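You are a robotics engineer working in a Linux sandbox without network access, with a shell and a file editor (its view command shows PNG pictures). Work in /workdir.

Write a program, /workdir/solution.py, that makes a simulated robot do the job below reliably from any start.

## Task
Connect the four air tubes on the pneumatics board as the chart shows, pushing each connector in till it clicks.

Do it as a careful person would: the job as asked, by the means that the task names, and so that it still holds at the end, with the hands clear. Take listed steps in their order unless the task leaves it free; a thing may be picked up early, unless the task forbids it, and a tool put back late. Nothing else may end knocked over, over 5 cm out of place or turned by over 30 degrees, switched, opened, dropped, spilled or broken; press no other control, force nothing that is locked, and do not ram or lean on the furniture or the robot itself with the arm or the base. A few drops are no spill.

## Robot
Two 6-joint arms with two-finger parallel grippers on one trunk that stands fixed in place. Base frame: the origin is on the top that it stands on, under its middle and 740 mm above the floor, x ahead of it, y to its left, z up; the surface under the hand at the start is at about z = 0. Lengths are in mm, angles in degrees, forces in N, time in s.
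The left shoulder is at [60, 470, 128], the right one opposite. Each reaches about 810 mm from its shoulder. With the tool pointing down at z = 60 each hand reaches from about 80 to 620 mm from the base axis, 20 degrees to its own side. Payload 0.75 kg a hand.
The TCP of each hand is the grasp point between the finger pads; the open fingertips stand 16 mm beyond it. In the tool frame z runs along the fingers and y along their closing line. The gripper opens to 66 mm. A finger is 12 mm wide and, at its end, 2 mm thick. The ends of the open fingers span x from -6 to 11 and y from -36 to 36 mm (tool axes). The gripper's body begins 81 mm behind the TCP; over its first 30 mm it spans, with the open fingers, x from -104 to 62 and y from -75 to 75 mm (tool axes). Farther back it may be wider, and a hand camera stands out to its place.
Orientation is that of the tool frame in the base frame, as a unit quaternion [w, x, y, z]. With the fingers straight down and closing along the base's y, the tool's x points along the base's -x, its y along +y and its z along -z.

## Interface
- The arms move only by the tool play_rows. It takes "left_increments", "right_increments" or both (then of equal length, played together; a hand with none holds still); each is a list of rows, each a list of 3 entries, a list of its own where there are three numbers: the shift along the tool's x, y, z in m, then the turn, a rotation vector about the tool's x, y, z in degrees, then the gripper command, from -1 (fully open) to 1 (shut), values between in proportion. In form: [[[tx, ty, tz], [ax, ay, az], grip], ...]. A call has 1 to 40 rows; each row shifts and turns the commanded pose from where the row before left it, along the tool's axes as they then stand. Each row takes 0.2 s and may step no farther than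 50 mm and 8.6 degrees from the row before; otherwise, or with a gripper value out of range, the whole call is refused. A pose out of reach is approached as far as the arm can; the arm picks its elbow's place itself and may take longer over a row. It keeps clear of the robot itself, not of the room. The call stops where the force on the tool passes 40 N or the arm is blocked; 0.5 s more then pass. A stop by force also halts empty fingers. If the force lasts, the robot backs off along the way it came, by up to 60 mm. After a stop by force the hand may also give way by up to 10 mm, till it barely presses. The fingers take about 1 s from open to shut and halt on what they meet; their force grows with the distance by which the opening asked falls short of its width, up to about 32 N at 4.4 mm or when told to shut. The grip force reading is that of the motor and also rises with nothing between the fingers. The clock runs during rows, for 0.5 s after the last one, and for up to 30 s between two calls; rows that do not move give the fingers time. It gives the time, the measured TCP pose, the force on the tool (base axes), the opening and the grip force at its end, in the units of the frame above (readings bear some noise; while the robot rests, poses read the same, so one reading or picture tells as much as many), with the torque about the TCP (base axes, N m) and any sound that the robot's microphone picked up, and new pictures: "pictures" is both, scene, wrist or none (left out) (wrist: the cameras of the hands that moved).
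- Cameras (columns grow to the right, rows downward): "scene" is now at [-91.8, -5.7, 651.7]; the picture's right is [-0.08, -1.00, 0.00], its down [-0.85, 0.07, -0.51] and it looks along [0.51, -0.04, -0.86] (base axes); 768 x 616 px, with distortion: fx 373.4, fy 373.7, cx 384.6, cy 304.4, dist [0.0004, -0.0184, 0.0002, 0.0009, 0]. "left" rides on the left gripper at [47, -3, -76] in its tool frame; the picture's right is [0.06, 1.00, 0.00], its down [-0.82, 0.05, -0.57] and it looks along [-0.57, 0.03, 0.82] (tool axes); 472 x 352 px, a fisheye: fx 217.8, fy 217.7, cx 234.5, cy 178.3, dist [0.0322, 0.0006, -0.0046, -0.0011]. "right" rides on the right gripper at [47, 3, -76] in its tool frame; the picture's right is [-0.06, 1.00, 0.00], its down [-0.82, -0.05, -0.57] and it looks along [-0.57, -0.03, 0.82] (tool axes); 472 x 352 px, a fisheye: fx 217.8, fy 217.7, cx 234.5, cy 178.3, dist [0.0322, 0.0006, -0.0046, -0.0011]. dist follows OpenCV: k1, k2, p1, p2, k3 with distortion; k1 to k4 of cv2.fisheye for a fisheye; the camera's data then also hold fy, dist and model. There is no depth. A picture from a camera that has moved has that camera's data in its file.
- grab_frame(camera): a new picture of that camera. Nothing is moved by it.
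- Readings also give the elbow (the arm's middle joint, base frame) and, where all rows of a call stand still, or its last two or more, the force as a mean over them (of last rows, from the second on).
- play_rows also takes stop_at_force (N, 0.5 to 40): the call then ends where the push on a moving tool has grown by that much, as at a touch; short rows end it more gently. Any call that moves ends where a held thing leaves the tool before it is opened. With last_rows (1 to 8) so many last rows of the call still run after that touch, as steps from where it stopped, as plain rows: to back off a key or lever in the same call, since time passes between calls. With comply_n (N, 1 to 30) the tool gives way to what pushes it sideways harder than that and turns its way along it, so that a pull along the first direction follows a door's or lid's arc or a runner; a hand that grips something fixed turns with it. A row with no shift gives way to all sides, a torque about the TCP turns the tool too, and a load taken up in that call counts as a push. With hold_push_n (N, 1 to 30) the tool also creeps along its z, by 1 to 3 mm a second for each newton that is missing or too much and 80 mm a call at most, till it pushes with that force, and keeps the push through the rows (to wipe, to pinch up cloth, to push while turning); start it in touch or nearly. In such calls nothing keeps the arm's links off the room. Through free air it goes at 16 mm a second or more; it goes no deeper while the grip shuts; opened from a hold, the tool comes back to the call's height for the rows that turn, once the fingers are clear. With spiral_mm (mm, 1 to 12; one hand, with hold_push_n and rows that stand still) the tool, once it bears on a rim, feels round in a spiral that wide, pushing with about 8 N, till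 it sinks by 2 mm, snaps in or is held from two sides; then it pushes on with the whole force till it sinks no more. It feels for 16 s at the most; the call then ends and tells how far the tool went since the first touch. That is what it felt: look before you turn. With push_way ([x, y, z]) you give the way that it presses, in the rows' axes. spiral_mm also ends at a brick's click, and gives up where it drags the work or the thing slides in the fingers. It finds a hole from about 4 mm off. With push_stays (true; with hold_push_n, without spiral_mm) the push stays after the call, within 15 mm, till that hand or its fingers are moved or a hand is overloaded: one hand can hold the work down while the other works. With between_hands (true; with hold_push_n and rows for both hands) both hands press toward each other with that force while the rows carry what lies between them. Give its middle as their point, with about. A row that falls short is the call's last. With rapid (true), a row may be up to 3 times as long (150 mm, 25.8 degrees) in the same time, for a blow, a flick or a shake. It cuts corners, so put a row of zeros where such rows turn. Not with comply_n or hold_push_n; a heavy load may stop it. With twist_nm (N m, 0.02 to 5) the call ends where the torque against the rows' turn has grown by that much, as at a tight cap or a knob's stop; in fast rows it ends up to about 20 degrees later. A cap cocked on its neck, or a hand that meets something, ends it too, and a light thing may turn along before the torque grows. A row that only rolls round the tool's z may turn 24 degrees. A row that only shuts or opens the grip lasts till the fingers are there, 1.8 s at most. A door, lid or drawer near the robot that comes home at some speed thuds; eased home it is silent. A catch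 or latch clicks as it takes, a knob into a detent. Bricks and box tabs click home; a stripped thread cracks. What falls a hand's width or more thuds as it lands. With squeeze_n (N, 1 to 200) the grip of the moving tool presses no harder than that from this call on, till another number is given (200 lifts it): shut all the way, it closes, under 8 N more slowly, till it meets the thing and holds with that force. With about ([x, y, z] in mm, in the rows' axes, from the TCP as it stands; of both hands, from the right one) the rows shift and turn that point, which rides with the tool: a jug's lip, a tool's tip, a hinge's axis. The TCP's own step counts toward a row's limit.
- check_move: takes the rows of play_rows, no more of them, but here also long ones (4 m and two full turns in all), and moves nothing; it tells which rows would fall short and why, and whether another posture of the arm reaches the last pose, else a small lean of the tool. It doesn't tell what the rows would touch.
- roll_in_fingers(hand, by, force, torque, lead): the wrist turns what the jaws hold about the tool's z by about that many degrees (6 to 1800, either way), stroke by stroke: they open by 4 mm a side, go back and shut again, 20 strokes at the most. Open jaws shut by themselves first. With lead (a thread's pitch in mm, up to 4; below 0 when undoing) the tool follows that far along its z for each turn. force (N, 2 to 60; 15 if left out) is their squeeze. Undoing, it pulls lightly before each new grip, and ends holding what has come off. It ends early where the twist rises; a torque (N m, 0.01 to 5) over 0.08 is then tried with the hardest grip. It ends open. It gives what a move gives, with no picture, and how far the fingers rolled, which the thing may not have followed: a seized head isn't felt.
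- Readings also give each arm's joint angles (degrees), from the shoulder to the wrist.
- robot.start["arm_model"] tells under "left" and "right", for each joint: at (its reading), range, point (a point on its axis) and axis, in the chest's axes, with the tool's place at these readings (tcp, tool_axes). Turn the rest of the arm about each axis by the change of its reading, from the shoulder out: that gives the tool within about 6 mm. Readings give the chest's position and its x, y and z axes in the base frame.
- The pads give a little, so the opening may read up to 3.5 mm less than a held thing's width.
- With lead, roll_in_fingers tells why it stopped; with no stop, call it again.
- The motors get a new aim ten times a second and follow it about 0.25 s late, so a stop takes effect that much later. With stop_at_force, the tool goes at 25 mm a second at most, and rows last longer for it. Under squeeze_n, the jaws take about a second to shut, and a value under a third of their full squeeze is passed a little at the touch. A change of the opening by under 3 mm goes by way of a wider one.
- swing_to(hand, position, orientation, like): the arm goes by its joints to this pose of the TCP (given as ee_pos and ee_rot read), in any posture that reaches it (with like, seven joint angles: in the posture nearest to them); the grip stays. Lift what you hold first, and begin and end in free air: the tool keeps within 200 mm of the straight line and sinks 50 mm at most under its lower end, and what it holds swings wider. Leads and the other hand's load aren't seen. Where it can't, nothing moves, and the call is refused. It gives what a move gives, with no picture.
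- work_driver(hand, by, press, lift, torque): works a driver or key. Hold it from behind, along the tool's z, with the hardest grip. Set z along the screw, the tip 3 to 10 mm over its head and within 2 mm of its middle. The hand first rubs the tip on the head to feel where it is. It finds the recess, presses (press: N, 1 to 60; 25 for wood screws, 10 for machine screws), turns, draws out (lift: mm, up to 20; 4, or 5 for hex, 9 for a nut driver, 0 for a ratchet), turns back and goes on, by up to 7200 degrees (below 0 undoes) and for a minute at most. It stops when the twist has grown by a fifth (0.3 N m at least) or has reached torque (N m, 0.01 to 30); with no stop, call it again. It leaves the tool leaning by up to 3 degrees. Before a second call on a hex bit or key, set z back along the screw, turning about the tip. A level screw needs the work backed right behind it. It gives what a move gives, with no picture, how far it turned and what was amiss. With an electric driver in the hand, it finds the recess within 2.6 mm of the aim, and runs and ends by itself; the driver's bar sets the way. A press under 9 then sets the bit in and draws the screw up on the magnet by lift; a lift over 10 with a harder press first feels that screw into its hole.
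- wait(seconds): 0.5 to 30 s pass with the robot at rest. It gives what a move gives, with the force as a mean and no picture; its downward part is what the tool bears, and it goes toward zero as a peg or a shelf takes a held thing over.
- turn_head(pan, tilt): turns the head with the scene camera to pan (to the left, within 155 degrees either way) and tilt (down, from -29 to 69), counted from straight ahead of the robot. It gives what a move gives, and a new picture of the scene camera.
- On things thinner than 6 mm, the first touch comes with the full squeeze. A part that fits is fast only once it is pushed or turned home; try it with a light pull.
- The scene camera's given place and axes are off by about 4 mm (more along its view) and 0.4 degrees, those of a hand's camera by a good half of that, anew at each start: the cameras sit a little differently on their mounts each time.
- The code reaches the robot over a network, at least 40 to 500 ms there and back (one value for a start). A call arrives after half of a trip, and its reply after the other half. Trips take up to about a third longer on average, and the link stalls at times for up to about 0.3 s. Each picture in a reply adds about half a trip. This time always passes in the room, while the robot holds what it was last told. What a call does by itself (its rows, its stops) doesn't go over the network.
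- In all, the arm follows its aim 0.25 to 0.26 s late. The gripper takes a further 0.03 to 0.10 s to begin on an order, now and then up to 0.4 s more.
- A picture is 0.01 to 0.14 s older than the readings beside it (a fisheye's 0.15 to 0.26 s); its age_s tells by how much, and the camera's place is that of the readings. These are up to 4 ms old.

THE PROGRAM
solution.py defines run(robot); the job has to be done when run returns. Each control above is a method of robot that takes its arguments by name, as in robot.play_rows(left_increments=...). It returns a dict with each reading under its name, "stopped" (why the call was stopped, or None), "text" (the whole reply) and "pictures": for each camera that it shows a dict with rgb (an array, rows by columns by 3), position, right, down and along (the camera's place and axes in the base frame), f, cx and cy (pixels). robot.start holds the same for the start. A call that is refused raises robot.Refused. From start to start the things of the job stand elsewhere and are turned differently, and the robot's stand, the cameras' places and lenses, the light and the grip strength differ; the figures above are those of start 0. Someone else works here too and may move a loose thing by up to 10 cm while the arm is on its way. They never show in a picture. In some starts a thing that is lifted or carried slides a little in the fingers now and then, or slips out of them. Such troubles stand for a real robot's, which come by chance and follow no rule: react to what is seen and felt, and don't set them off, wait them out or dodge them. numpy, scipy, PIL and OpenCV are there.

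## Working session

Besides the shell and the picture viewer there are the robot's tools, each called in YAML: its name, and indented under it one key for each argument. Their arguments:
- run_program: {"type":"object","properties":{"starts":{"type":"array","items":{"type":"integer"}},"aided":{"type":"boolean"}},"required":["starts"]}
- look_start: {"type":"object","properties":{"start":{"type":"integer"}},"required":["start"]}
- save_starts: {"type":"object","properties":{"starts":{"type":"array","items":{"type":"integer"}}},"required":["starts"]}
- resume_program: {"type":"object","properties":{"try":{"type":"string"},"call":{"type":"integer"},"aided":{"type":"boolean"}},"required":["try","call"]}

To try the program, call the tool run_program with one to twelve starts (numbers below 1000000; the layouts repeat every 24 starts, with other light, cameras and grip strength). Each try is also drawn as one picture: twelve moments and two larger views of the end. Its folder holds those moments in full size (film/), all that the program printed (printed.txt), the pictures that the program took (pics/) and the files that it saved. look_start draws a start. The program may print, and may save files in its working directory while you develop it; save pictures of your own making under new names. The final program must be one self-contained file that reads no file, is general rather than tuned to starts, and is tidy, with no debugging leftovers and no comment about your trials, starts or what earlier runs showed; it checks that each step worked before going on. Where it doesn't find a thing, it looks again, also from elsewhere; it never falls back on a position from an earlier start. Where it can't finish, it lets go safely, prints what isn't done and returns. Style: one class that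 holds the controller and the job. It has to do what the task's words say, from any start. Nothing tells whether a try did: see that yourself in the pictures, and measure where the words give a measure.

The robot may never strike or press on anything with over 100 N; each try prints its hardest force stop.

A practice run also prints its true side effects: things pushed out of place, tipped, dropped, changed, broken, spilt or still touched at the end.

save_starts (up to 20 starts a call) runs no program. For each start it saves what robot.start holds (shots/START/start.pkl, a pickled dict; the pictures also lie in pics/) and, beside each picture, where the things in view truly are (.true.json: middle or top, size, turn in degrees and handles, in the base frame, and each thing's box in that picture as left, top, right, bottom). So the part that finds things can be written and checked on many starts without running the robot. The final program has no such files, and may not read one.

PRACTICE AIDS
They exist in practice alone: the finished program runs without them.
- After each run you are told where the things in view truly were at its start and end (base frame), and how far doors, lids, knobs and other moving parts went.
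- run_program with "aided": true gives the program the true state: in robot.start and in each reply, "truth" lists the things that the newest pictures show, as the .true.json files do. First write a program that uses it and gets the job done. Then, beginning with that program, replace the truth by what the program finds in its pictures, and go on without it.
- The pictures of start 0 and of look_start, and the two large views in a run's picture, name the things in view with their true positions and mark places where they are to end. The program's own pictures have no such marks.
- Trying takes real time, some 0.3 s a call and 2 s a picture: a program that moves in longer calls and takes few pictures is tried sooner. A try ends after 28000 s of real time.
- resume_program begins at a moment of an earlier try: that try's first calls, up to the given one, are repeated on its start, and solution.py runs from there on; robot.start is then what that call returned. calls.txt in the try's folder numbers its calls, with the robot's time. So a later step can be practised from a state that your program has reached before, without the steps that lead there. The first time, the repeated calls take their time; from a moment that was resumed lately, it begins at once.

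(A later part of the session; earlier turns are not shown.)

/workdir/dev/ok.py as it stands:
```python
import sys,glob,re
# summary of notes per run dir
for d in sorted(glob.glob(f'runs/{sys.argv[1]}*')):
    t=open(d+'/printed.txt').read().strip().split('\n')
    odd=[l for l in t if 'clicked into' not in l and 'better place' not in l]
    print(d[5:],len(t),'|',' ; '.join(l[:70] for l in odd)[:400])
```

run_program:
  starts: [1044,1045,1046,1047,1048,1049,1050,1051,1052,1053,1054,1055]

```text
start 1044: the program ran to its end; ended at 759 s after 557 calls; force stops 0; side effects: none; picture: runs/037_start1044/film.png
truly, at the start (base frame, mm): yellow air tube middle [238.0, -171.0, 3.0]; yellow connector middle [339.0, -177.0, 7.0], turned -113.0 degrees; yellow connector middle [332.0, -232.0, 7.0], turned -110.0 degrees; blue air tube middle [199.0, 65.0, 3.0]; blue connector middle [304.0, 48.0, 7.0], turned -114.0 degrees; blue connector middle [282.0, -2.0, 7.0], turned -114.0 degrees; black air tube middle [175.0, -299.0, 3.0]; black connector middle [282.0, -293.0, 7.0], turned -101.0 degrees; black connector middle [271.0, -345.0, 7.0], turned -101.0 degrees; red air tube middle [204.0, -57.0, 5.0]; red connector middle [302.0, -45.0, 9.0], turned 104.0 degrees; red connector middle [304.0, -71.0, 7.0], turned 75.0 degrees; exhaust silencer middle [420.0, 334.0, 32.0], turned -90.0 degrees; valve terminal leaflet middle [587.0, 570.0, 133.0], turned -90.0 degrees; solenoid coil middle [341.0, 352.0, 14.0], turned -90.0 degrees; exhaust silencer middle [420.0, 282.0, 32.0], turned -90.0 degrees
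truly, at the end (base frame, mm): yellow air tube middle [315.0, 66.0, 23.0]; yellow connector middle [415.0, 105.0, 42.0], turned -90.0 degrees; yellow connector middle [415.0, 25.0, 42.0], turned -90.0 degrees; blue air tube middle [315.0, -67.0, 21.0]; blue connector middle [415.0, -20.0, 42.0], turned -90.0 degrees; blue connector middle [415.0, -110.0, 42.0], turned -90.0 degrees; black air tube middle [317.0, -216.0, 21.0]; black connector middle [415.0, -155.0, 42.0], turned -91.0 degrees; black connector middle [414.0, -280.0, 42.0], turned -90.0 degrees; red air tube middle [322.0, -290.0, 25.0]; red connector middle [414.0, -380.0, 42.0], turned 90.0 degrees; red connector middle [414.0, -200.0, 42.0], turned 90.0 degrees; exhaust silencer middle [420.0, 334.0, 32.0], turned -90.0 degrees; valve terminal leaflet middle [587.0, 570.0, 133.0], turned -90.0 degrees; solenoid coil middle [341.0, 352.0, 14.0], turned -90.0 degrees; exhaust silencer middle [420.0, 282.0, 32.0], turned -90.0 degrees
[  64.3 s] blue connector laid down at a better place
[ 104.8 s] blue connector laid down at a better place
[ 142.0 s] yellow connector laid down at a better place
[ 209.8 s] yellow connector clicked into port G
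[ 269.6 s] yellow connector clicked into port P1
[ 338.1 s] black connector clicked into port A
[ 390.1 s] black connector clicked into port 4
[ 456.8 s] red connector clicked into port 2
[ 522.3 s] red connector clicked into port B
[ 588.3 s] blue connector clicked into port 1
[ 592.8 s] the black connector has come loose at port 4
[ 623.1 s] the connector is in its port but did not click
[ 659.3 s] the connector is in its port but did not click
[ 697.9 s] black connector is pushed into port 4
[ 754.4 s] blue connector clicked into port P2
All four tubes are connected.
No click was heard at port 4; its connector is pushed in as far as it would go.

start 1045: the program ran to its end; ended at 747 s after 558 calls; force stops 0; side effects: none; picture: runs/037_start1045/film.png
truly, at the start (base frame, mm): yellow air tube middle [297.0, -133.0, 9.0]; yellow connector middle [398.0, -158.0, 7.0], turned -118.0 degrees; yellow connector middle [373.0, -206.0, 7.0], turned -118.0 degrees; blue air tube middle [258.0, 52.0, 3.0]; blue connector middle [343.0, 116.0, 7.0], turned -68.0 degrees; blue connector middle [364.0, 66.0, 7.0], turned -68.0 degrees; black air tube middle [214.0, -271.0, 3.0]; black connector middle [317.0, -300.0, 7.0], turned -120.0 degrees; black connector middle [289.0, -346.0, 7.0], turned -120.0 degrees; red air tube middle [236.0, -162.0, 3.0]; red connector middle [312.0, -87.0, 7.0], turned -60.0 degrees; red connector middle [339.0, -134.0, 7.0], turned -60.0 degrees; exhaust silencer middle [420.0, 334.0, 32.0], turned -90.0 degrees; valve terminal leaflet middle [587.0, 570.0, 133.0], turned -90.0 degrees; solenoid coil middle [341.0, 352.0, 14.0], turned -90.0 degrees; exhaust silencer middle [420.0, 282.0, 32.0], turned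 -90.0 degrees
truly, at the end (base frame, mm): yellow air tube middle [316.0, 68.0, 26.0]; yellow connector middle [415.0, 105.0, 42.0], turned -90.0 degrees; yellow connector middle [415.0, 25.0, 42.0], turned -91.0 degrees; blue air tube middle [315.0, -67.0, 22.0]; blue connector middle [414.0, -20.0, 42.0], turned -90.0 degrees; blue connector middle [415.0, -110.0, 42.0], turned -90.0 degrees; black air tube middle [317.0, -216.0, 21.0]; black connector middle [415.0, -155.0, 42.0], turned -90.0 degrees; black connector middle [415.0, -280.0, 42.0], turned -91.0 degrees; red air tube middle [322.0, -289.0, 24.0]; red connector middle [415.0, -200.0, 42.0], turned -89.0 degrees; red connector middle [415.0, -380.0, 42.0], turned -90.0 degrees; exhaust silencer middle [420.0, 334.0, 32.0], turned -90.0 degrees; valve terminal leaflet middle [587.0, 570.0, 133.0], turned -90.0 degrees; solenoid coil middle [341.0, 352.0, 14.0], turned -90.0 degrees; exhaust silencer middle [420.0, 282.0, 32.0], turned -90.0 degrees
[  73.7 s] blue connector laid down at a better place
[ 112.2 s] blue connector laid down at a better place
[ 153.7 s] yellow connector laid down at a better place
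[ 193.5 s] yellow connector laid down at a better place
[ 281.9 s] yellow connector clicked into port G
[ 340.7 s] yellow connector clicked into port P1
[ 378.4 s] red connector laid down at a better place
[ 443.0 s] black connector clicked into port 4
[ 495.6 s] black connector clicked into port A
[ 562.4 s] red connector clicked into port 2
[ 615.4 s] red connector clicked into port B
[ 682.4 s] blue connector clicked into port 1
[ 741.8 s] blue connector clicked into port P2
All four tubes are connected.

start 1046: the program ran to its end; ended at 672 s after 483 calls; force stops 0; side effects: none; picture: runs/037_start1046/film.png
truly, at the start (base frame, mm): yellow air tube middle [247.0, -281.0, 3.0]; yellow connector middle [323.0, -207.0, 7.0], turned -61.0 degrees; yellow connector middle [350.0, -254.0, 7.0], turned -61.0 degrees; blue air tube middle [285.0, 19.0, 3.0]; blue connector middle [366.0, 92.0, 7.0], turned -62.0 degrees; blue connector middle [386.0, 42.0, 7.0], turned -61.0 degrees; black air tube middle [301.0, -282.0, 7.0]; black connector middle [405.0, -273.0, 7.0], turned -100.0 degrees; black connector middle [397.0, -326.0, 6.0], turned -100.0 degrees; red air tube middle [209.0, -51.0, 4.0]; red connector middle [309.0, -9.0, 10.0], turned -83.0 degrees; red connector middle [314.0, -78.0, 7.0], turned -89.0 degrees; exhaust silencer middle [420.0, 334.0, 32.0], turned -90.0 degrees; valve terminal leaflet middle [587.0, 570.0, 133.0], turned -90.0 degrees; solenoid coil middle [341.0, 352.0, 14.0], turned -90.0 degrees; exhaust silencer middle [420.0, 282.0, 32.0], turned -90.0 degrees
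truly, at the end (base frame, mm): yellow air tube middle [314.0, 59.0, 26.0]; yellow connector middle [415.0, 105.0, 42.0], turned -91.0 degrees; yellow connector middle [415.0, 25.0, 42.0], turned -90.0 degrees; blue air tube middle [314.0, -64.0, 22.0]; blue connector middle [414.0, -20.0, 42.0], turned -89.0 degrees; blue connector middle [414.0, -110.0, 42.0], turned -90.0 degrees; black air tube middle [318.0, -217.0, 23.0]; black connector middle [414.0, -155.0, 42.0], turned -90.0 degrees; black connector middle [415.0, -280.0, 42.0], turned -91.0 degrees; red air tube middle [322.0, -288.0, 23.0]; red connector middle [415.0, -200.0, 42.0], turned -90.0 degrees; red connector middle [415.0, -380.0, 42.0], turned -91.0 degrees; exhaust silencer middle [420.0, 334.0, 32.0], turned -90.0 degrees; valve terminal leaflet middle [587.0, 570.0, 133.0], turned -90.0 degrees; solenoid coil middle [341.0, 352.0, 14.0], turned -90.0 degrees; exhaust silencer middle [420.0, 282.0, 32.0], turned -90.0 degrees
[  84.1 s] blue connector laid down at a better place
[ 125.2 s] blue connector laid down at a better place
[ 165.8 s] yellow connector laid down at a better place
[ 232.5 s] yellow connector clicked into port G
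[ 299.2 s] yellow connector clicked into port P1
[ 363.6 s] black connector clicked into port A
[ 415.6 s] black connector clicked into port 4
[ 483.4 s] red connector clicked into port 2
[ 537.3 s] red connector clicked into port B
[ 605.3 s] blue connector clicked into port 1
[ 667.3 s] blue connector clicked into port P2
All four tubes are connected.

start 1047: the program ran to its end; ended at 867 s after 591 calls; force stops 0; side effects: none; picture: runs/037_start1047/film.png
truly, at the start (base frame, mm): yellow air tube middle [290.0, -268.0, 3.0]; yellow connector middle [380.0, -212.0, 7.0], turned -73.0 degrees; yellow connector middle [396.0, -263.0, 7.0], turned -73.0 degrees; blue air tube middle [206.0, -3.0, 3.0]; blue connector middle [287.0, 66.0, 7.0], turned -64.0 degrees; blue connector middle [311.0, 17.0, 7.0], turned -64.0 degrees; black air tube middle [247.0, -381.0, 3.0]; black connector middle [349.0, -351.0, 7.0], turned -88.0 degrees; black connector middle [351.0, -405.0, 7.0], turned -88.0 degrees; red air tube middle [285.0, -123.0, 3.0]; red connector middle [389.0, -101.0, 7.0], turned -93.0 degrees; red connector middle [386.0, -155.0, 7.0], turned -93.0 degrees; seal plate middle [220.0, 446.0, 12.0], turned -90.0 degrees; seal plate middle [220.0, 508.0, 12.0], turned -90.0 degrees; solenoid coil middle [269.0, 352.0, 14.0], turned -90.0 degrees; solenoid coil middle [341.0, 352.0, 14.0], turned -90.0 degrees
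truly, at the end (base frame, mm): yellow air tube middle [315.0, 65.0, 23.0]; yellow connector middle [415.0, 105.0, 42.0], turned -90.0 degrees; yellow connector middle [414.0, 25.0, 42.0], turned -90.0 degrees; blue air tube middle [315.0, -66.0, 21.0]; blue connector middle [415.0, -20.0, 42.0], turned -90.0 degrees; blue connector middle [414.0, -110.0, 42.0], turned -90.0 degrees; black air tube middle [317.0, -221.0, 21.0]; black connector middle [415.0, -155.0, 42.0], turned -90.0 degrees; black connector middle [414.0, -280.0, 42.0], turned -90.0 degrees; red air tube middle [324.0, -289.0, 20.0]; red connector middle [415.0, -200.0, 42.0], turned -90.0 degrees; red connector middle [415.0, -380.0, 42.0], turned -90.0 degrees; seal plate middle [220.0, 446.0, 12.0], turned -90.0 degrees; seal plate middle [220.0, 508.0, 12.0], turned -90.0 degrees; solenoid coil middle [269.0, 352.0, 14.0], turned -90.0 degrees; solenoid coil middle [341.0, 352.0, 14.0], turned -90.0 degrees
[  68.5 s] blue connector laid down at a better place
[ 107.6 s] blue connector laid down at a better place
[ 149.4 s] yellow connector laid down at a better place
[ 220.6 s] yellow connector clicked into port G
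[ 284.8 s] yellow connector clicked into port P1
[ 325.9 s] black connector laid down at a better place
[ 364.5 s] black connector laid down at a better place
[ 445.1 s] red connector clicked into port 2
[ 501.0 s] red connector clicked into port B
[ 579.8 s] blue connector clicked into port 1
[ 641.8 s] blue connector clicked into port P2
[ 711.3 s] the connector is not seen in the fingers
[ 805.7 s] black connector clicked into port A
[ 861.6 s] black connector clicked into port 4
All four tubes are connected.

start 1048: the program ran to its end; ended at 1026 s after 536 calls; force stops 0; side effects: none; picture: runs/037_start1048/film.png
truly, at the start (base frame, mm): yellow air tube middle [242.0, -113.0, 4.0]; yellow connector middle [348.0, -129.0, 7.0], turned -113.0 degrees; yellow connector middle [326.0, -178.0, 6.0], turned -111.0 degrees; blue air tube middle [245.0, 56.0, 3.0]; blue connector middle [351.0, 66.0, 7.0], turned -99.0 degrees; blue connector middle [342.0, 13.0, 7.0], turned -99.0 degrees; black air tube middle [289.0, -239.0, 3.0]; black connector middle [395.0, -250.0, 7.0], turned -111.0 degrees; black connector middle [376.0, -300.0, 7.0], turned -111.0 degrees; red air tube middle [186.0, -92.0, 5.0]; red connector middle [296.0, -85.0, 7.0], turned -94.0 degrees; red connector middle [281.0, -117.0, 6.0], turned -91.0 degrees; exhaust silencer middle [420.0, 334.0, 32.0], turned -90.0 degrees; valve terminal leaflet middle [587.0, 570.0, 133.0], turned -90.0 degrees; solenoid coil middle [341.0, 352.0, 14.0], turned -90.0 degrees; exhaust silencer middle [420.0, 282.0, 32.0], turned -90.0 degrees
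truly, at the end (base frame, mm): yellow air tube middle [319.0, 48.0, 67.0]; yellow connector middle [415.0, 105.0, 42.0], turned -90.0 degrees; yellow connector middle [415.0, 25.0, 42.0], turned -90.0 degrees; blue air tube middle [315.0, -66.0, 22.0]; blue connector middle [415.0, -20.0, 42.0], turned -90.0 degrees; blue connector middle [415.0, -110.0, 42.0], turned -90.0 degrees; black air tube middle [318.0, -218.0, 21.0]; black connector middle [415.0, -155.0, 42.0], turned -90.0 degrees; black connector middle [415.0, -280.0, 42.0], turned -90.0 degrees; red air tube middle [338.0, -303.0, 37.0]; red connector middle [414.0, -200.0, 42.0], turned 85.0 degrees; red connector middle [414.0, -380.0, 42.0], turned -90.0 degrees; exhaust silencer middle [420.0, 334.0, 32.0], turned -90.0 degrees; valve terminal leaflet middle [587.0, 570.0, 133.0], turned -90.0 degrees; solenoid coil middle [341.0, 352.0, 14.0], turned -90.0 degrees; exhaust silencer middle [420.0, 282.0, 32.0], turned -90.0 degrees
[  64.3 s] the left arm stopped: stopped in row 12 (left hand): the held thing left the tool; the commanded pose is now the measured one
[ 130.9 s] blue connector laid down at a better place
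[ 315.0 s] yellow connector clicked into port G
[ 369.5 s] red connector laid down at a better place
[ 458.3 s] yellow connector clicked into port P1
[ 547.3 s] black connector clicked into port A
[ 623.6 s] black connector clicked into port 4
[ 718.7 s] red connector clicked into port 2
[ 796.6 s] red connector clicked into port B
[ 830.7 s] the right arm stopped: stopped in row 9 (right hand): the held thing left the tool; the commanded pose is now the measured one
[ 934.2 s] blue connector clicked into port 1
[1018.9 s] blue connector clicked into port P2
All four tubes are connected.

start 1049: the program ran to its end; ended at 723 s after 526 calls; force stops 0; side effects: none; picture: runs/037_start1049/film.png
truly, at the start (base frame, mm): yellow air tube middle [298.0, -222.0, 4.0]; yellow connector middle [395.0, -178.0, 7.0], turned -80.0 degrees; yellow connector middle [404.0, -231.0, 7.0], turned -82.0 degrees; blue air tube middle [217.0, 99.0, 3.0]; blue connector middle [318.0, 131.0, 7.0], turned -87.0 degrees; blue connector middle [321.0, 77.0, 7.0], turned -87.0 degrees; black air tube middle [301.0, -295.0, 4.0]; black connector middle [404.0, -321.0, 6.0], turned -118.0 degrees; black connector middle [378.0, -369.0, 7.0], turned -118.0 degrees; red air tube middle [188.0, -67.0, 3.0]; red connector middle [295.0, -59.0, 7.0], turned -101.0 degrees; red connector middle [285.0, -112.0, 7.0], turned -100.0 degrees; seal plate middle [220.0, 446.0, 12.0], turned -90.0 degrees; seal plate middle [220.0, 508.0, 12.0], turned -90.0 degrees; solenoid coil middle [269.0, 352.0, 14.0], turned -90.0 degrees; solenoid coil middle [341.0, 352.0, 14.0], turned -90.0 degrees
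truly, at the end (base frame, mm): yellow air tube middle [315.0, 62.0, 21.0]; yellow connector middle [415.0, 105.0, 42.0], turned -90.0 degrees; yellow connector middle [414.0, 25.0, 42.0], turned -90.0 degrees; blue air tube middle [315.0, -66.0, 22.0]; blue connector middle [415.0, -20.0, 42.0], turned -90.0 degrees; blue connector middle [415.0, -110.0, 42.0], turned -90.0 degrees; black air tube middle [317.0, -219.0, 21.0]; black connector middle [415.0, -155.0, 42.0], turned -89.0 degrees; black connector middle [415.0, -280.0, 42.0], turned -90.0 degrees; red air tube middle [322.0, -289.0, 24.0]; red connector middle [414.0, -200.0, 42.0], turned -90.0 degrees; red connector middle [414.0, -380.0, 42.0], turned -91.0 degrees; seal plate middle [220.0, 446.0, 12.0], turned -90.0 degrees; seal plate middle [220.0, 508.0, 12.0], turned -90.0 degrees; solenoid coil middle [269.0, 352.0, 14.0], turned -90.0 degrees; solenoid coil middle [341.0, 352.0, 14.0], turned -90.0 degrees
[  65.0 s] blue connector laid down at a better place
[ 108.5 s] blue connector laid down at a better place
[ 163.9 s] yellow connector laid down at a better place
[ 257.9 s] yellow connector clicked into port G
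[ 335.4 s] yellow connector clicked into port P1
[ 405.7 s] black connector clicked into port A
[ 460.8 s] black connector clicked into port 4
[ 530.5 s] red connector clicked into port 2
[ 588.2 s] red connector clicked into port B
[ 656.1 s] blue connector clicked into port 1
[ 717.7 s] blue connector clicked into port P2
All four tubes are connected.

start 1050: the program ran to its end; ended at 794 s after 550 calls; force stops 0; side effects: none; picture: runs/037_start1050/film.png
truly, at the start (base frame, mm): yellow air tube middle [282.0, -160.0, 8.0]; yellow connector middle [383.0, -132.0, 7.0], turned -87.0 degrees; yellow connector middle [385.0, -186.0, 7.0], turned -87.0 degrees; blue air tube middle [204.0, -3.0, 3.0]; blue connector middle [276.0, 75.0, 7.0], turned -57.0 degrees; blue connector middle [305.0, 30.0, 7.0], turned -57.0 degrees; black air tube middle [187.0, -179.0, 3.0]; black connector middle [291.0, -202.0, 7.0], turned -117.0 degrees; black connector middle [266.0, -250.0, 7.0], turned -117.0 degrees; red air tube middle [191.0, -95.0, 3.0]; red connector middle [297.0, -89.0, 7.0], turned -101.0 degrees; red connector middle [287.0, -142.0, 7.0], turned -101.0 degrees; exhaust silencer middle [420.0, 334.0, 32.0], turned -90.0 degrees; valve terminal leaflet middle [587.0, 570.0, 133.0], turned -90.0 degrees; solenoid coil middle [341.0, 352.0, 14.0], turned -90.0 degrees; exhaust silencer middle [420.0, 282.0, 32.0], turned -90.0 degrees
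truly, at the end (base frame, mm): yellow air tube middle [315.0, 68.0, 25.0]; yellow connector middle [415.0, 105.0, 42.0], turned -90.0 degrees; yellow connector middle [415.0, 25.0, 42.0], turned -90.0 degrees; blue air tube middle [315.0, -66.0, 22.0]; blue connector middle [415.0, -20.0, 42.0], turned -91.0 degrees; blue connector middle [415.0, -110.0, 42.0], turned -90.0 degrees; black air tube middle [317.0, -218.0, 20.0]; black connector middle [414.0, -155.0, 42.0], turned -89.0 degrees; black connector middle [414.0, -280.0, 42.0], turned -90.0 degrees; red air tube middle [322.0, -288.0, 22.0]; red connector middle [414.0, -200.0, 42.0], turned -90.0 degrees; red connector middle [414.0, -380.0, 42.0], turned -91.0 degrees; exhaust silencer middle [420.0, 334.0, 32.0], turned -90.0 degrees; valve terminal leaflet middle [587.0, 570.0, 133.0], turned -90.0 degrees; solenoid coil middle [341.0, 352.0, 14.0], turned -90.0 degrees; exhaust silencer middle [420.0, 282.0, 32.0], turned -90.0 degrees
[  66.4 s] blue connector laid down at a better place
[ 109.4 s] blue connector laid down at a better place
[ 154.3 s] yellow connector laid down at a better place
[ 195.2 s] yellow connector laid down at a better place
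[ 266.6 s] yellow connector clicked into port G
[ 343.4 s] yellow connector clicked into port P1
[ 386.4 s] red connector laid down at a better place
[ 455.9 s] black connector clicked into port A
[ 518.2 s] black connector clicked into port 4
[ 588.4 s] red connector clicked into port 2
[ 646.4 s] red connector clicked into port B
[ 715.3 s] blue connector clicked into port 1
[ 788.6 s] blue connector clicked into port P2
All four tubes are connected.

start 1051: the program ran to its end; ended at 715 s after 456 calls; force stops 0; side effects: none; picture: runs/037_start1051/film.png
truly, at the start (base frame, mm): yellow air tube middle [295.0, -216.0, 3.0]; yellow connector middle [398.0, -188.0, 7.0], turned -89.0 degrees; yellow connector middle [398.0, -242.0, 7.0], turned -89.0 degrees; blue air tube middle [313.0, 98.0, 3.0]; blue connector middle [420.0, 94.0, 7.0], turned -107.0 degrees; blue connector middle [404.0, 42.0, 7.0], turned -107.0 degrees; black air tube middle [317.0, -393.0, 3.0]; black connector middle [411.0, -343.0, 7.0], turned -77.0 degrees; black connector middle [423.0, -396.0, 7.0], turned -77.0 degrees; red air tube middle [321.0, -34.0, 3.0]; red connector middle [426.0, -53.0, 7.0], turned -115.0 degrees; red connector middle [403.0, -102.0, 7.0], turned -115.0 degrees; seal plate middle [270.0, 458.0, 12.0], turned -90.0 degrees; seal plate middle [270.0, 520.0, 12.0], turned -90.0 degrees; seal plate middle [270.0, 396.0, 12.0], turned -90.0 degrees; seal rest middle [270.0, 520.0, 5.0], turned -90.0 degrees
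truly, at the end (base frame, mm): yellow air tube middle [364.0, 15.0, 22.0]; yellow connector middle [464.0, 55.0, 42.0], turned -90.0 degrees; yellow connector middle [465.0, -25.0, 42.0], turned -90.0 degrees; blue air tube middle [365.0, -113.0, 22.0]; blue connector middle [465.0, -70.0, 42.0], turned -90.0 degrees; blue connector middle [465.0, -160.0, 42.0], turned -90.0 degrees; black air tube middle [367.0, -268.0, 21.0]; black connector middle [464.0, -205.0, 42.0], turned -91.0 degrees; black connector middle [465.0, -330.0, 42.0], turned -90.0 degrees; red air tube middle [373.0, -342.0, 21.0]; red connector middle [465.0, -250.0, 42.0], turned -90.0 degrees; red connector middle [464.0, -430.0, 42.0], turned -90.0 degrees; seal plate middle [270.0, 458.0, 12.0], turned -90.0 degrees; seal plate middle [270.0, 396.0, 12.0], turned -90.0 degrees; seal rest middle [270.0, 520.0, 5.0], turned -90.0 degrees; solenoid coil middle [319.0, 302.0, 14.0], turned -90.0 degrees
[  71.3 s] blue connector laid down at a better place
[ 117.9 s] blue connector laid down at a better place
[ 197.7 s] yellow connector clicked into port P1
[ 266.7 s] yellow connector clicked into port G
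[ 343.9 s] black connector clicked into port A
[ 403.8 s] black connector clicked into port 4
[ 478.5 s] red connector clicked into port B
[ 552.2 s] red connector clicked into port 2
[ 630.3 s] blue connector clicked into port 1
[ 709.7 s] blue connector clicked into port P2
All four tubes are connected.

start 1052: the program ran to its end; ended at 643 s after 456 calls; force stops 0; side effects: none; picture: runs/037_start1052/film.png
truly, at the start (base frame, mm): yellow air tube middle [293.0, -264.0, 3.0]; yellow connector middle [392.0, -229.0, 7.0], turned -85.0 degrees; yellow connector middle [400.0, -290.0, 7.0], turned -93.0 degrees; blue air tube middle [228.0, -28.0, 3.0]; blue connector middle [331.0, -1.0, 7.0], turned -90.0 degrees; blue connector middle [331.0, -55.0, 7.0], turned -90.0 degrees; black air tube middle [289.0, -404.0, 3.0]; black connector middle [382.0, -352.0, 7.0], turned -75.0 degrees; black connector middle [396.0, -404.0, 7.0], turned -75.0 degrees; red air tube middle [275.0, -167.0, 3.0]; red connector middle [380.0, -127.0, 7.0], turned -77.0 degrees; red connector middle [372.0, -173.0, 7.0], turned -75.0 degrees; seal plate middle [270.0, 458.0, 12.0], turned -90.0 degrees; seal plate middle [270.0, 520.0, 12.0], turned -90.0 degrees; seal plate middle [270.0, 396.0, 12.0], turned -90.0 degrees; valve terminal leaflet middle [636.0, 520.0, 133.0], turned -90.0 degrees
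truly, at the end (base frame, mm): yellow air tube middle [365.0, 16.0, 22.0]; yellow connector middle [465.0, 55.0, 42.0], turned -90.0 degrees; yellow connector middle [465.0, -25.0, 42.0], turned -90.0 degrees; blue air tube middle [365.0, -116.0, 22.0]; blue connector middle [464.0, -70.0, 42.0], turned -91.0 degrees; blue connector middle [465.0, -160.0, 42.0], turned -90.0 degrees; black air tube middle [366.0, -268.0, 22.0]; black connector middle [464.0, -205.0, 42.0], turned -90.0 degrees; black connector middle [465.0, -330.0, 42.0], turned -90.0 degrees; red air tube middle [372.0, -338.0, 24.0]; red connector middle [464.0, -250.0, 42.0], turned -90.0 degrees; red connector middle [464.0, -430.0, 42.0], turned -90.0 degrees; seal plate middle [270.0, 458.0, 12.0], turned -90.0 degrees; seal plate middle [270.0, 520.0, 12.0], turned -90.0 degrees; seal plate middle [270.0, 396.0, 12.0], turned -90.0 degrees; valve terminal leaflet middle [636.0, 520.0, 133.0], turned -90.0 degrees
[  63.5 s] blue connector laid down at a better place
[ 139.5 s] yellow connector clicked into port P1
[ 202.2 s] yellow connector clicked into port G
[ 310.5 s] black connector clicked into port A
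[ 367.8 s] black connector clicked into port 4
[ 440.1 s] red connector clicked into port 2
[ 496.7 s] red connector clicked into port B
[ 566.1 s] blue connector clicked into port 1
[ 637.6 s] blue connector clicked into port P2
All four tubes are connected.

start 1053: the program ran to its end; ended at 717 s after 448 calls; force stops 0; side effects: none; picture: runs/037_start1053/film.png
truly, at the start (base frame, mm): yellow air tube middle [171.0, -237.0, 4.0]; yellow connector middle [276.0, -204.0, 7.0], turned -82.0 degrees; yellow connector middle [271.0, -251.0, 7.0], turned -83.0 degrees; blue air tube middle [160.0, -47.0, 3.0]; blue connector middle [237.0, 26.0, 7.0], turned -61.0 degrees; blue connector middle [263.0, -21.0, 7.0], turned -61.0 degrees; black air tube middle [171.0, -311.0, 5.0]; black connector middle [272.0, -343.0, 6.0], turned -122.0 degrees; black connector middle [245.0, -388.0, 7.0], turned -124.0 degrees; red air tube middle [190.0, -131.0, 3.0]; red connector middle [288.0, -90.0, 7.0], turned -82.0 degrees; red connector middle [296.0, -143.0, 7.0], turned -82.0 degrees; valve terminal leaflet middle [536.0, 520.0, 133.0], turned -90.0 degrees; exhaust silencer middle [370.0, 284.0, 32.0], turned -90.0 degrees; solenoid coil middle [291.0, 302.0, 14.0], turned -90.0 degrees; exhaust silencer middle [370.0, 232.0, 32.0], turned -90.0 degrees
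truly, at the end (base frame, mm): yellow air tube middle [265.0, 13.0, 21.0]; yellow connector middle [365.0, 55.0, 42.0], turned -90.0 degrees; yellow connector middle [365.0, -25.0, 42.0], turned -90.0 degrees; blue air tube middle [265.0, -116.0, 21.0]; blue connector middle [365.0, -70.0, 42.0], turned -90.0 degrees; blue connector middle [365.0, -160.0, 42.0], turned -91.0 degrees; black air tube middle [267.0, -268.0, 20.0]; black connector middle [364.0, -205.0, 42.0], turned -90.0 degrees; black connector middle [364.0, -330.0, 42.0], turned -91.0 degrees; red air tube middle [273.0, -338.0, 23.0]; red connector middle [365.0, -250.0, 42.0], turned -90.0 degrees; red connector middle [364.0, -430.0, 42.0], turned -91.0 degrees; valve terminal leaflet middle [536.0, 520.0, 133.0], turned -90.0 degrees; exhaust silencer middle [370.0, 284.0, 32.0], turned -90.0 degrees; solenoid coil middle [291.0, 302.0, 14.0], turned -90.0 degrees; exhaust silencer middle [370.0, 232.0, 32.0], turned -90.0 degrees
[  68.4 s] blue connector laid down at a better place
[ 113.8 s] blue connector laid down at a better place
[ 217.4 s] yellow connector clicked into port P1
[ 294.3 s] yellow connector clicked into port G
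[ 369.7 s] black connector clicked into port A
[ 432.1 s] black connector clicked into port 4
[ 508.7 s] red connector clicked into port 2
[ 570.8 s] red connector clicked into port B
[ 646.9 s] blue connector clicked into port 1
[ 711.5 s] blue connector clicked into port P2
All four tubes are connected.

start 1054: the program ran to its end; ended at 843 s after 644 calls; force stops 0; side effects: none; picture: runs/037_start1054/film.png
truly, at the start (base frame, mm): yellow air tube middle [168.0, -221.0, 3.0]; yellow connector middle [237.0, -138.0, 7.0], turned -52.0 degrees; yellow connector middle [267.0, -183.0, 7.0], turned -55.0 degrees; blue air tube middle [220.0, 145.0, 3.0]; blue connector middle [327.0, 143.0, 7.0], turned -106.0 degrees; blue connector middle [312.0, 91.0, 7.0], turned -106.0 degrees; black air tube middle [118.0, -290.0, 4.0]; black connector middle [222.0, -260.0, 7.0], turned -83.0 degrees; black connector middle [221.0, -313.0, 7.0], turned -90.0 degrees; red air tube middle [216.0, -33.0, 3.0]; red connector middle [323.0, -28.0, 7.0], turned -102.0 degrees; red connector middle [312.0, -81.0, 7.0], turned -102.0 degrees; exhaust silencer middle [370.0, 334.0, 32.0], turned -90.0 degrees; solenoid coil middle [291.0, 352.0, 14.0], turned -90.0 degrees; seal plate middle [170.0, 446.0, 12.0], turned -90.0 degrees; seal plate middle [170.0, 508.0, 12.0], turned -90.0 degrees
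truly, at the end (base frame, mm): yellow air tube middle [265.0, 67.0, 23.0]; yellow connector middle [365.0, 105.0, 42.0], turned -90.0 degrees; yellow connector middle [365.0, 25.0, 42.0], turned -90.0 degrees; blue air tube middle [265.0, -65.0, 23.0]; blue connector middle [365.0, -20.0, 42.0], turned -90.0 degrees; blue connector middle [365.0, -110.0, 42.0], turned -90.0 degrees; black air tube middle [267.0, -218.0, 21.0]; black connector middle [365.0, -155.0, 42.0], turned -90.0 degrees; black connector middle [364.0, -280.0, 42.0], turned -90.0 degrees; red air tube middle [273.0, -288.0, 22.0]; red connector middle [365.0, -200.0, 42.0], turned -90.0 degrees; red connector middle [364.0, -380.0, 42.0], turned -91.0 degrees; exhaust silencer middle [370.0, 334.0, 32.0], turned -90.0 degrees; solenoid coil middle [291.0, 352.0, 14.0], turned -90.0 degrees; seal plate middle [170.0, 446.0, 12.0], turned -90.0 degrees; seal plate middle [170.0, 508.0, 12.0], turned -90.0 degrees
[  60.6 s] blue connector laid down at a better place
[  98.9 s] blue connector laid down at a better place
[ 138.1 s] yellow connector laid down at a better place
[ 206.3 s] yellow connector clicked into port G
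[ 265.1 s] yellow connector clicked into port P1
[ 452.3 s] the connector did not go into port A
[ 532.8 s] black connector clicked into port A
[ 587.2 s] black connector clicked into port 4
[ 655.7 s] red connector clicked into port 2
[ 710.2 s] red connector clicked into port B
[ 777.9 s] blue connector clicked into port 1
[ 837.7 s] blue connector clicked into port P2
All four tubes are connected.

start 1055: the program ran to its end; ended at 746 s after 543 calls; force stops 0; side effects: none; picture: runs/037_start1055/film.png
truly, at the start (base frame, mm): yellow air tube middle [293.0, -165.0, 3.0]; yellow connector middle [396.0, -191.0, 7.0], turned -119.0 degrees; yellow connector middle [371.0, -238.0, 7.0], turned -119.0 degrees; blue air tube middle [143.0, -27.0, 3.0]; blue connector middle [246.0, 0.0, 7.0], turned -90.0 degrees; blue connector middle [246.0, -54.0, 7.0], turned -90.0 degrees; black air tube middle [255.0, -393.0, 3.0]; black connector middle [341.0, -330.0, 7.0], turned -68.0 degrees; black connector middle [361.0, -380.0, 7.0], turned -68.0 degrees; red air tube middle [280.0, 54.0, 3.0]; red connector middle [386.0, 40.0, 7.0], turned -112.0 degrees; red connector middle [366.0, -10.0, 7.0], turned -112.0 degrees; exhaust silencer middle [420.0, 334.0, 32.0], turned -90.0 degrees; valve terminal leaflet middle [587.0, 570.0, 133.0], turned -90.0 degrees; solenoid coil middle [341.0, 352.0, 14.0], turned -90.0 degrees; exhaust silencer middle [420.0, 282.0, 32.0], turned -90.0 degrees
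truly, at the end (base frame, mm): yellow air tube middle [314.0, 67.0, 24.0]; yellow connector middle [415.0, 105.0, 42.0], turned -90.0 degrees; yellow connector middle [414.0, 25.0, 42.0], turned -91.0 degrees; blue air tube middle [315.0, -65.0, 22.0]; blue connector middle [415.0, -20.0, 42.0], turned -90.0 degrees; blue connector middle [415.0, -110.0, 42.0], turned -91.0 degrees; black air tube middle [317.0, -218.0, 22.0]; black connector middle [415.0, -155.0, 42.0], turned -90.0 degrees; black connector middle [415.0, -280.0, 42.0], turned -90.0 degrees; red air tube middle [322.0, -288.0, 24.0]; red connector middle [415.0, -200.0, 42.0], turned -89.0 degrees; red connector middle [415.0, -380.0, 42.0], turned -91.0 degrees; exhaust silencer middle [420.0, 334.0, 32.0], turned -90.0 degrees; valve terminal leaflet middle [587.0, 570.0, 133.0], turned -90.0 degrees; solenoid coil middle [341.0, 352.0, 14.0], turned -90.0 degrees; exhaust silencer middle [420.0, 282.0, 32.0], turned -90.0 degrees
[  63.9 s] red connector laid down at a better place
[ 106.2 s] red connector laid down at a better place
[ 150.1 s] red connector laid down at a better place
[ 191.8 s] yellow connector laid down at a better place
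[ 280.7 s] yellow connector clicked into port G
[ 339.0 s] yellow connector clicked into port P1
[ 427.9 s] black connector clicked into port A
[ 483.6 s] black connector clicked into port 4
[ 557.8 s] red connector clicked into port 2
[ 616.0 s] red connector clicked into port B
[ 683.0 s] blue connector clicked into port 1
[ 741.5 s] blue connector clicked into port P2
All four tubes are connected.
```

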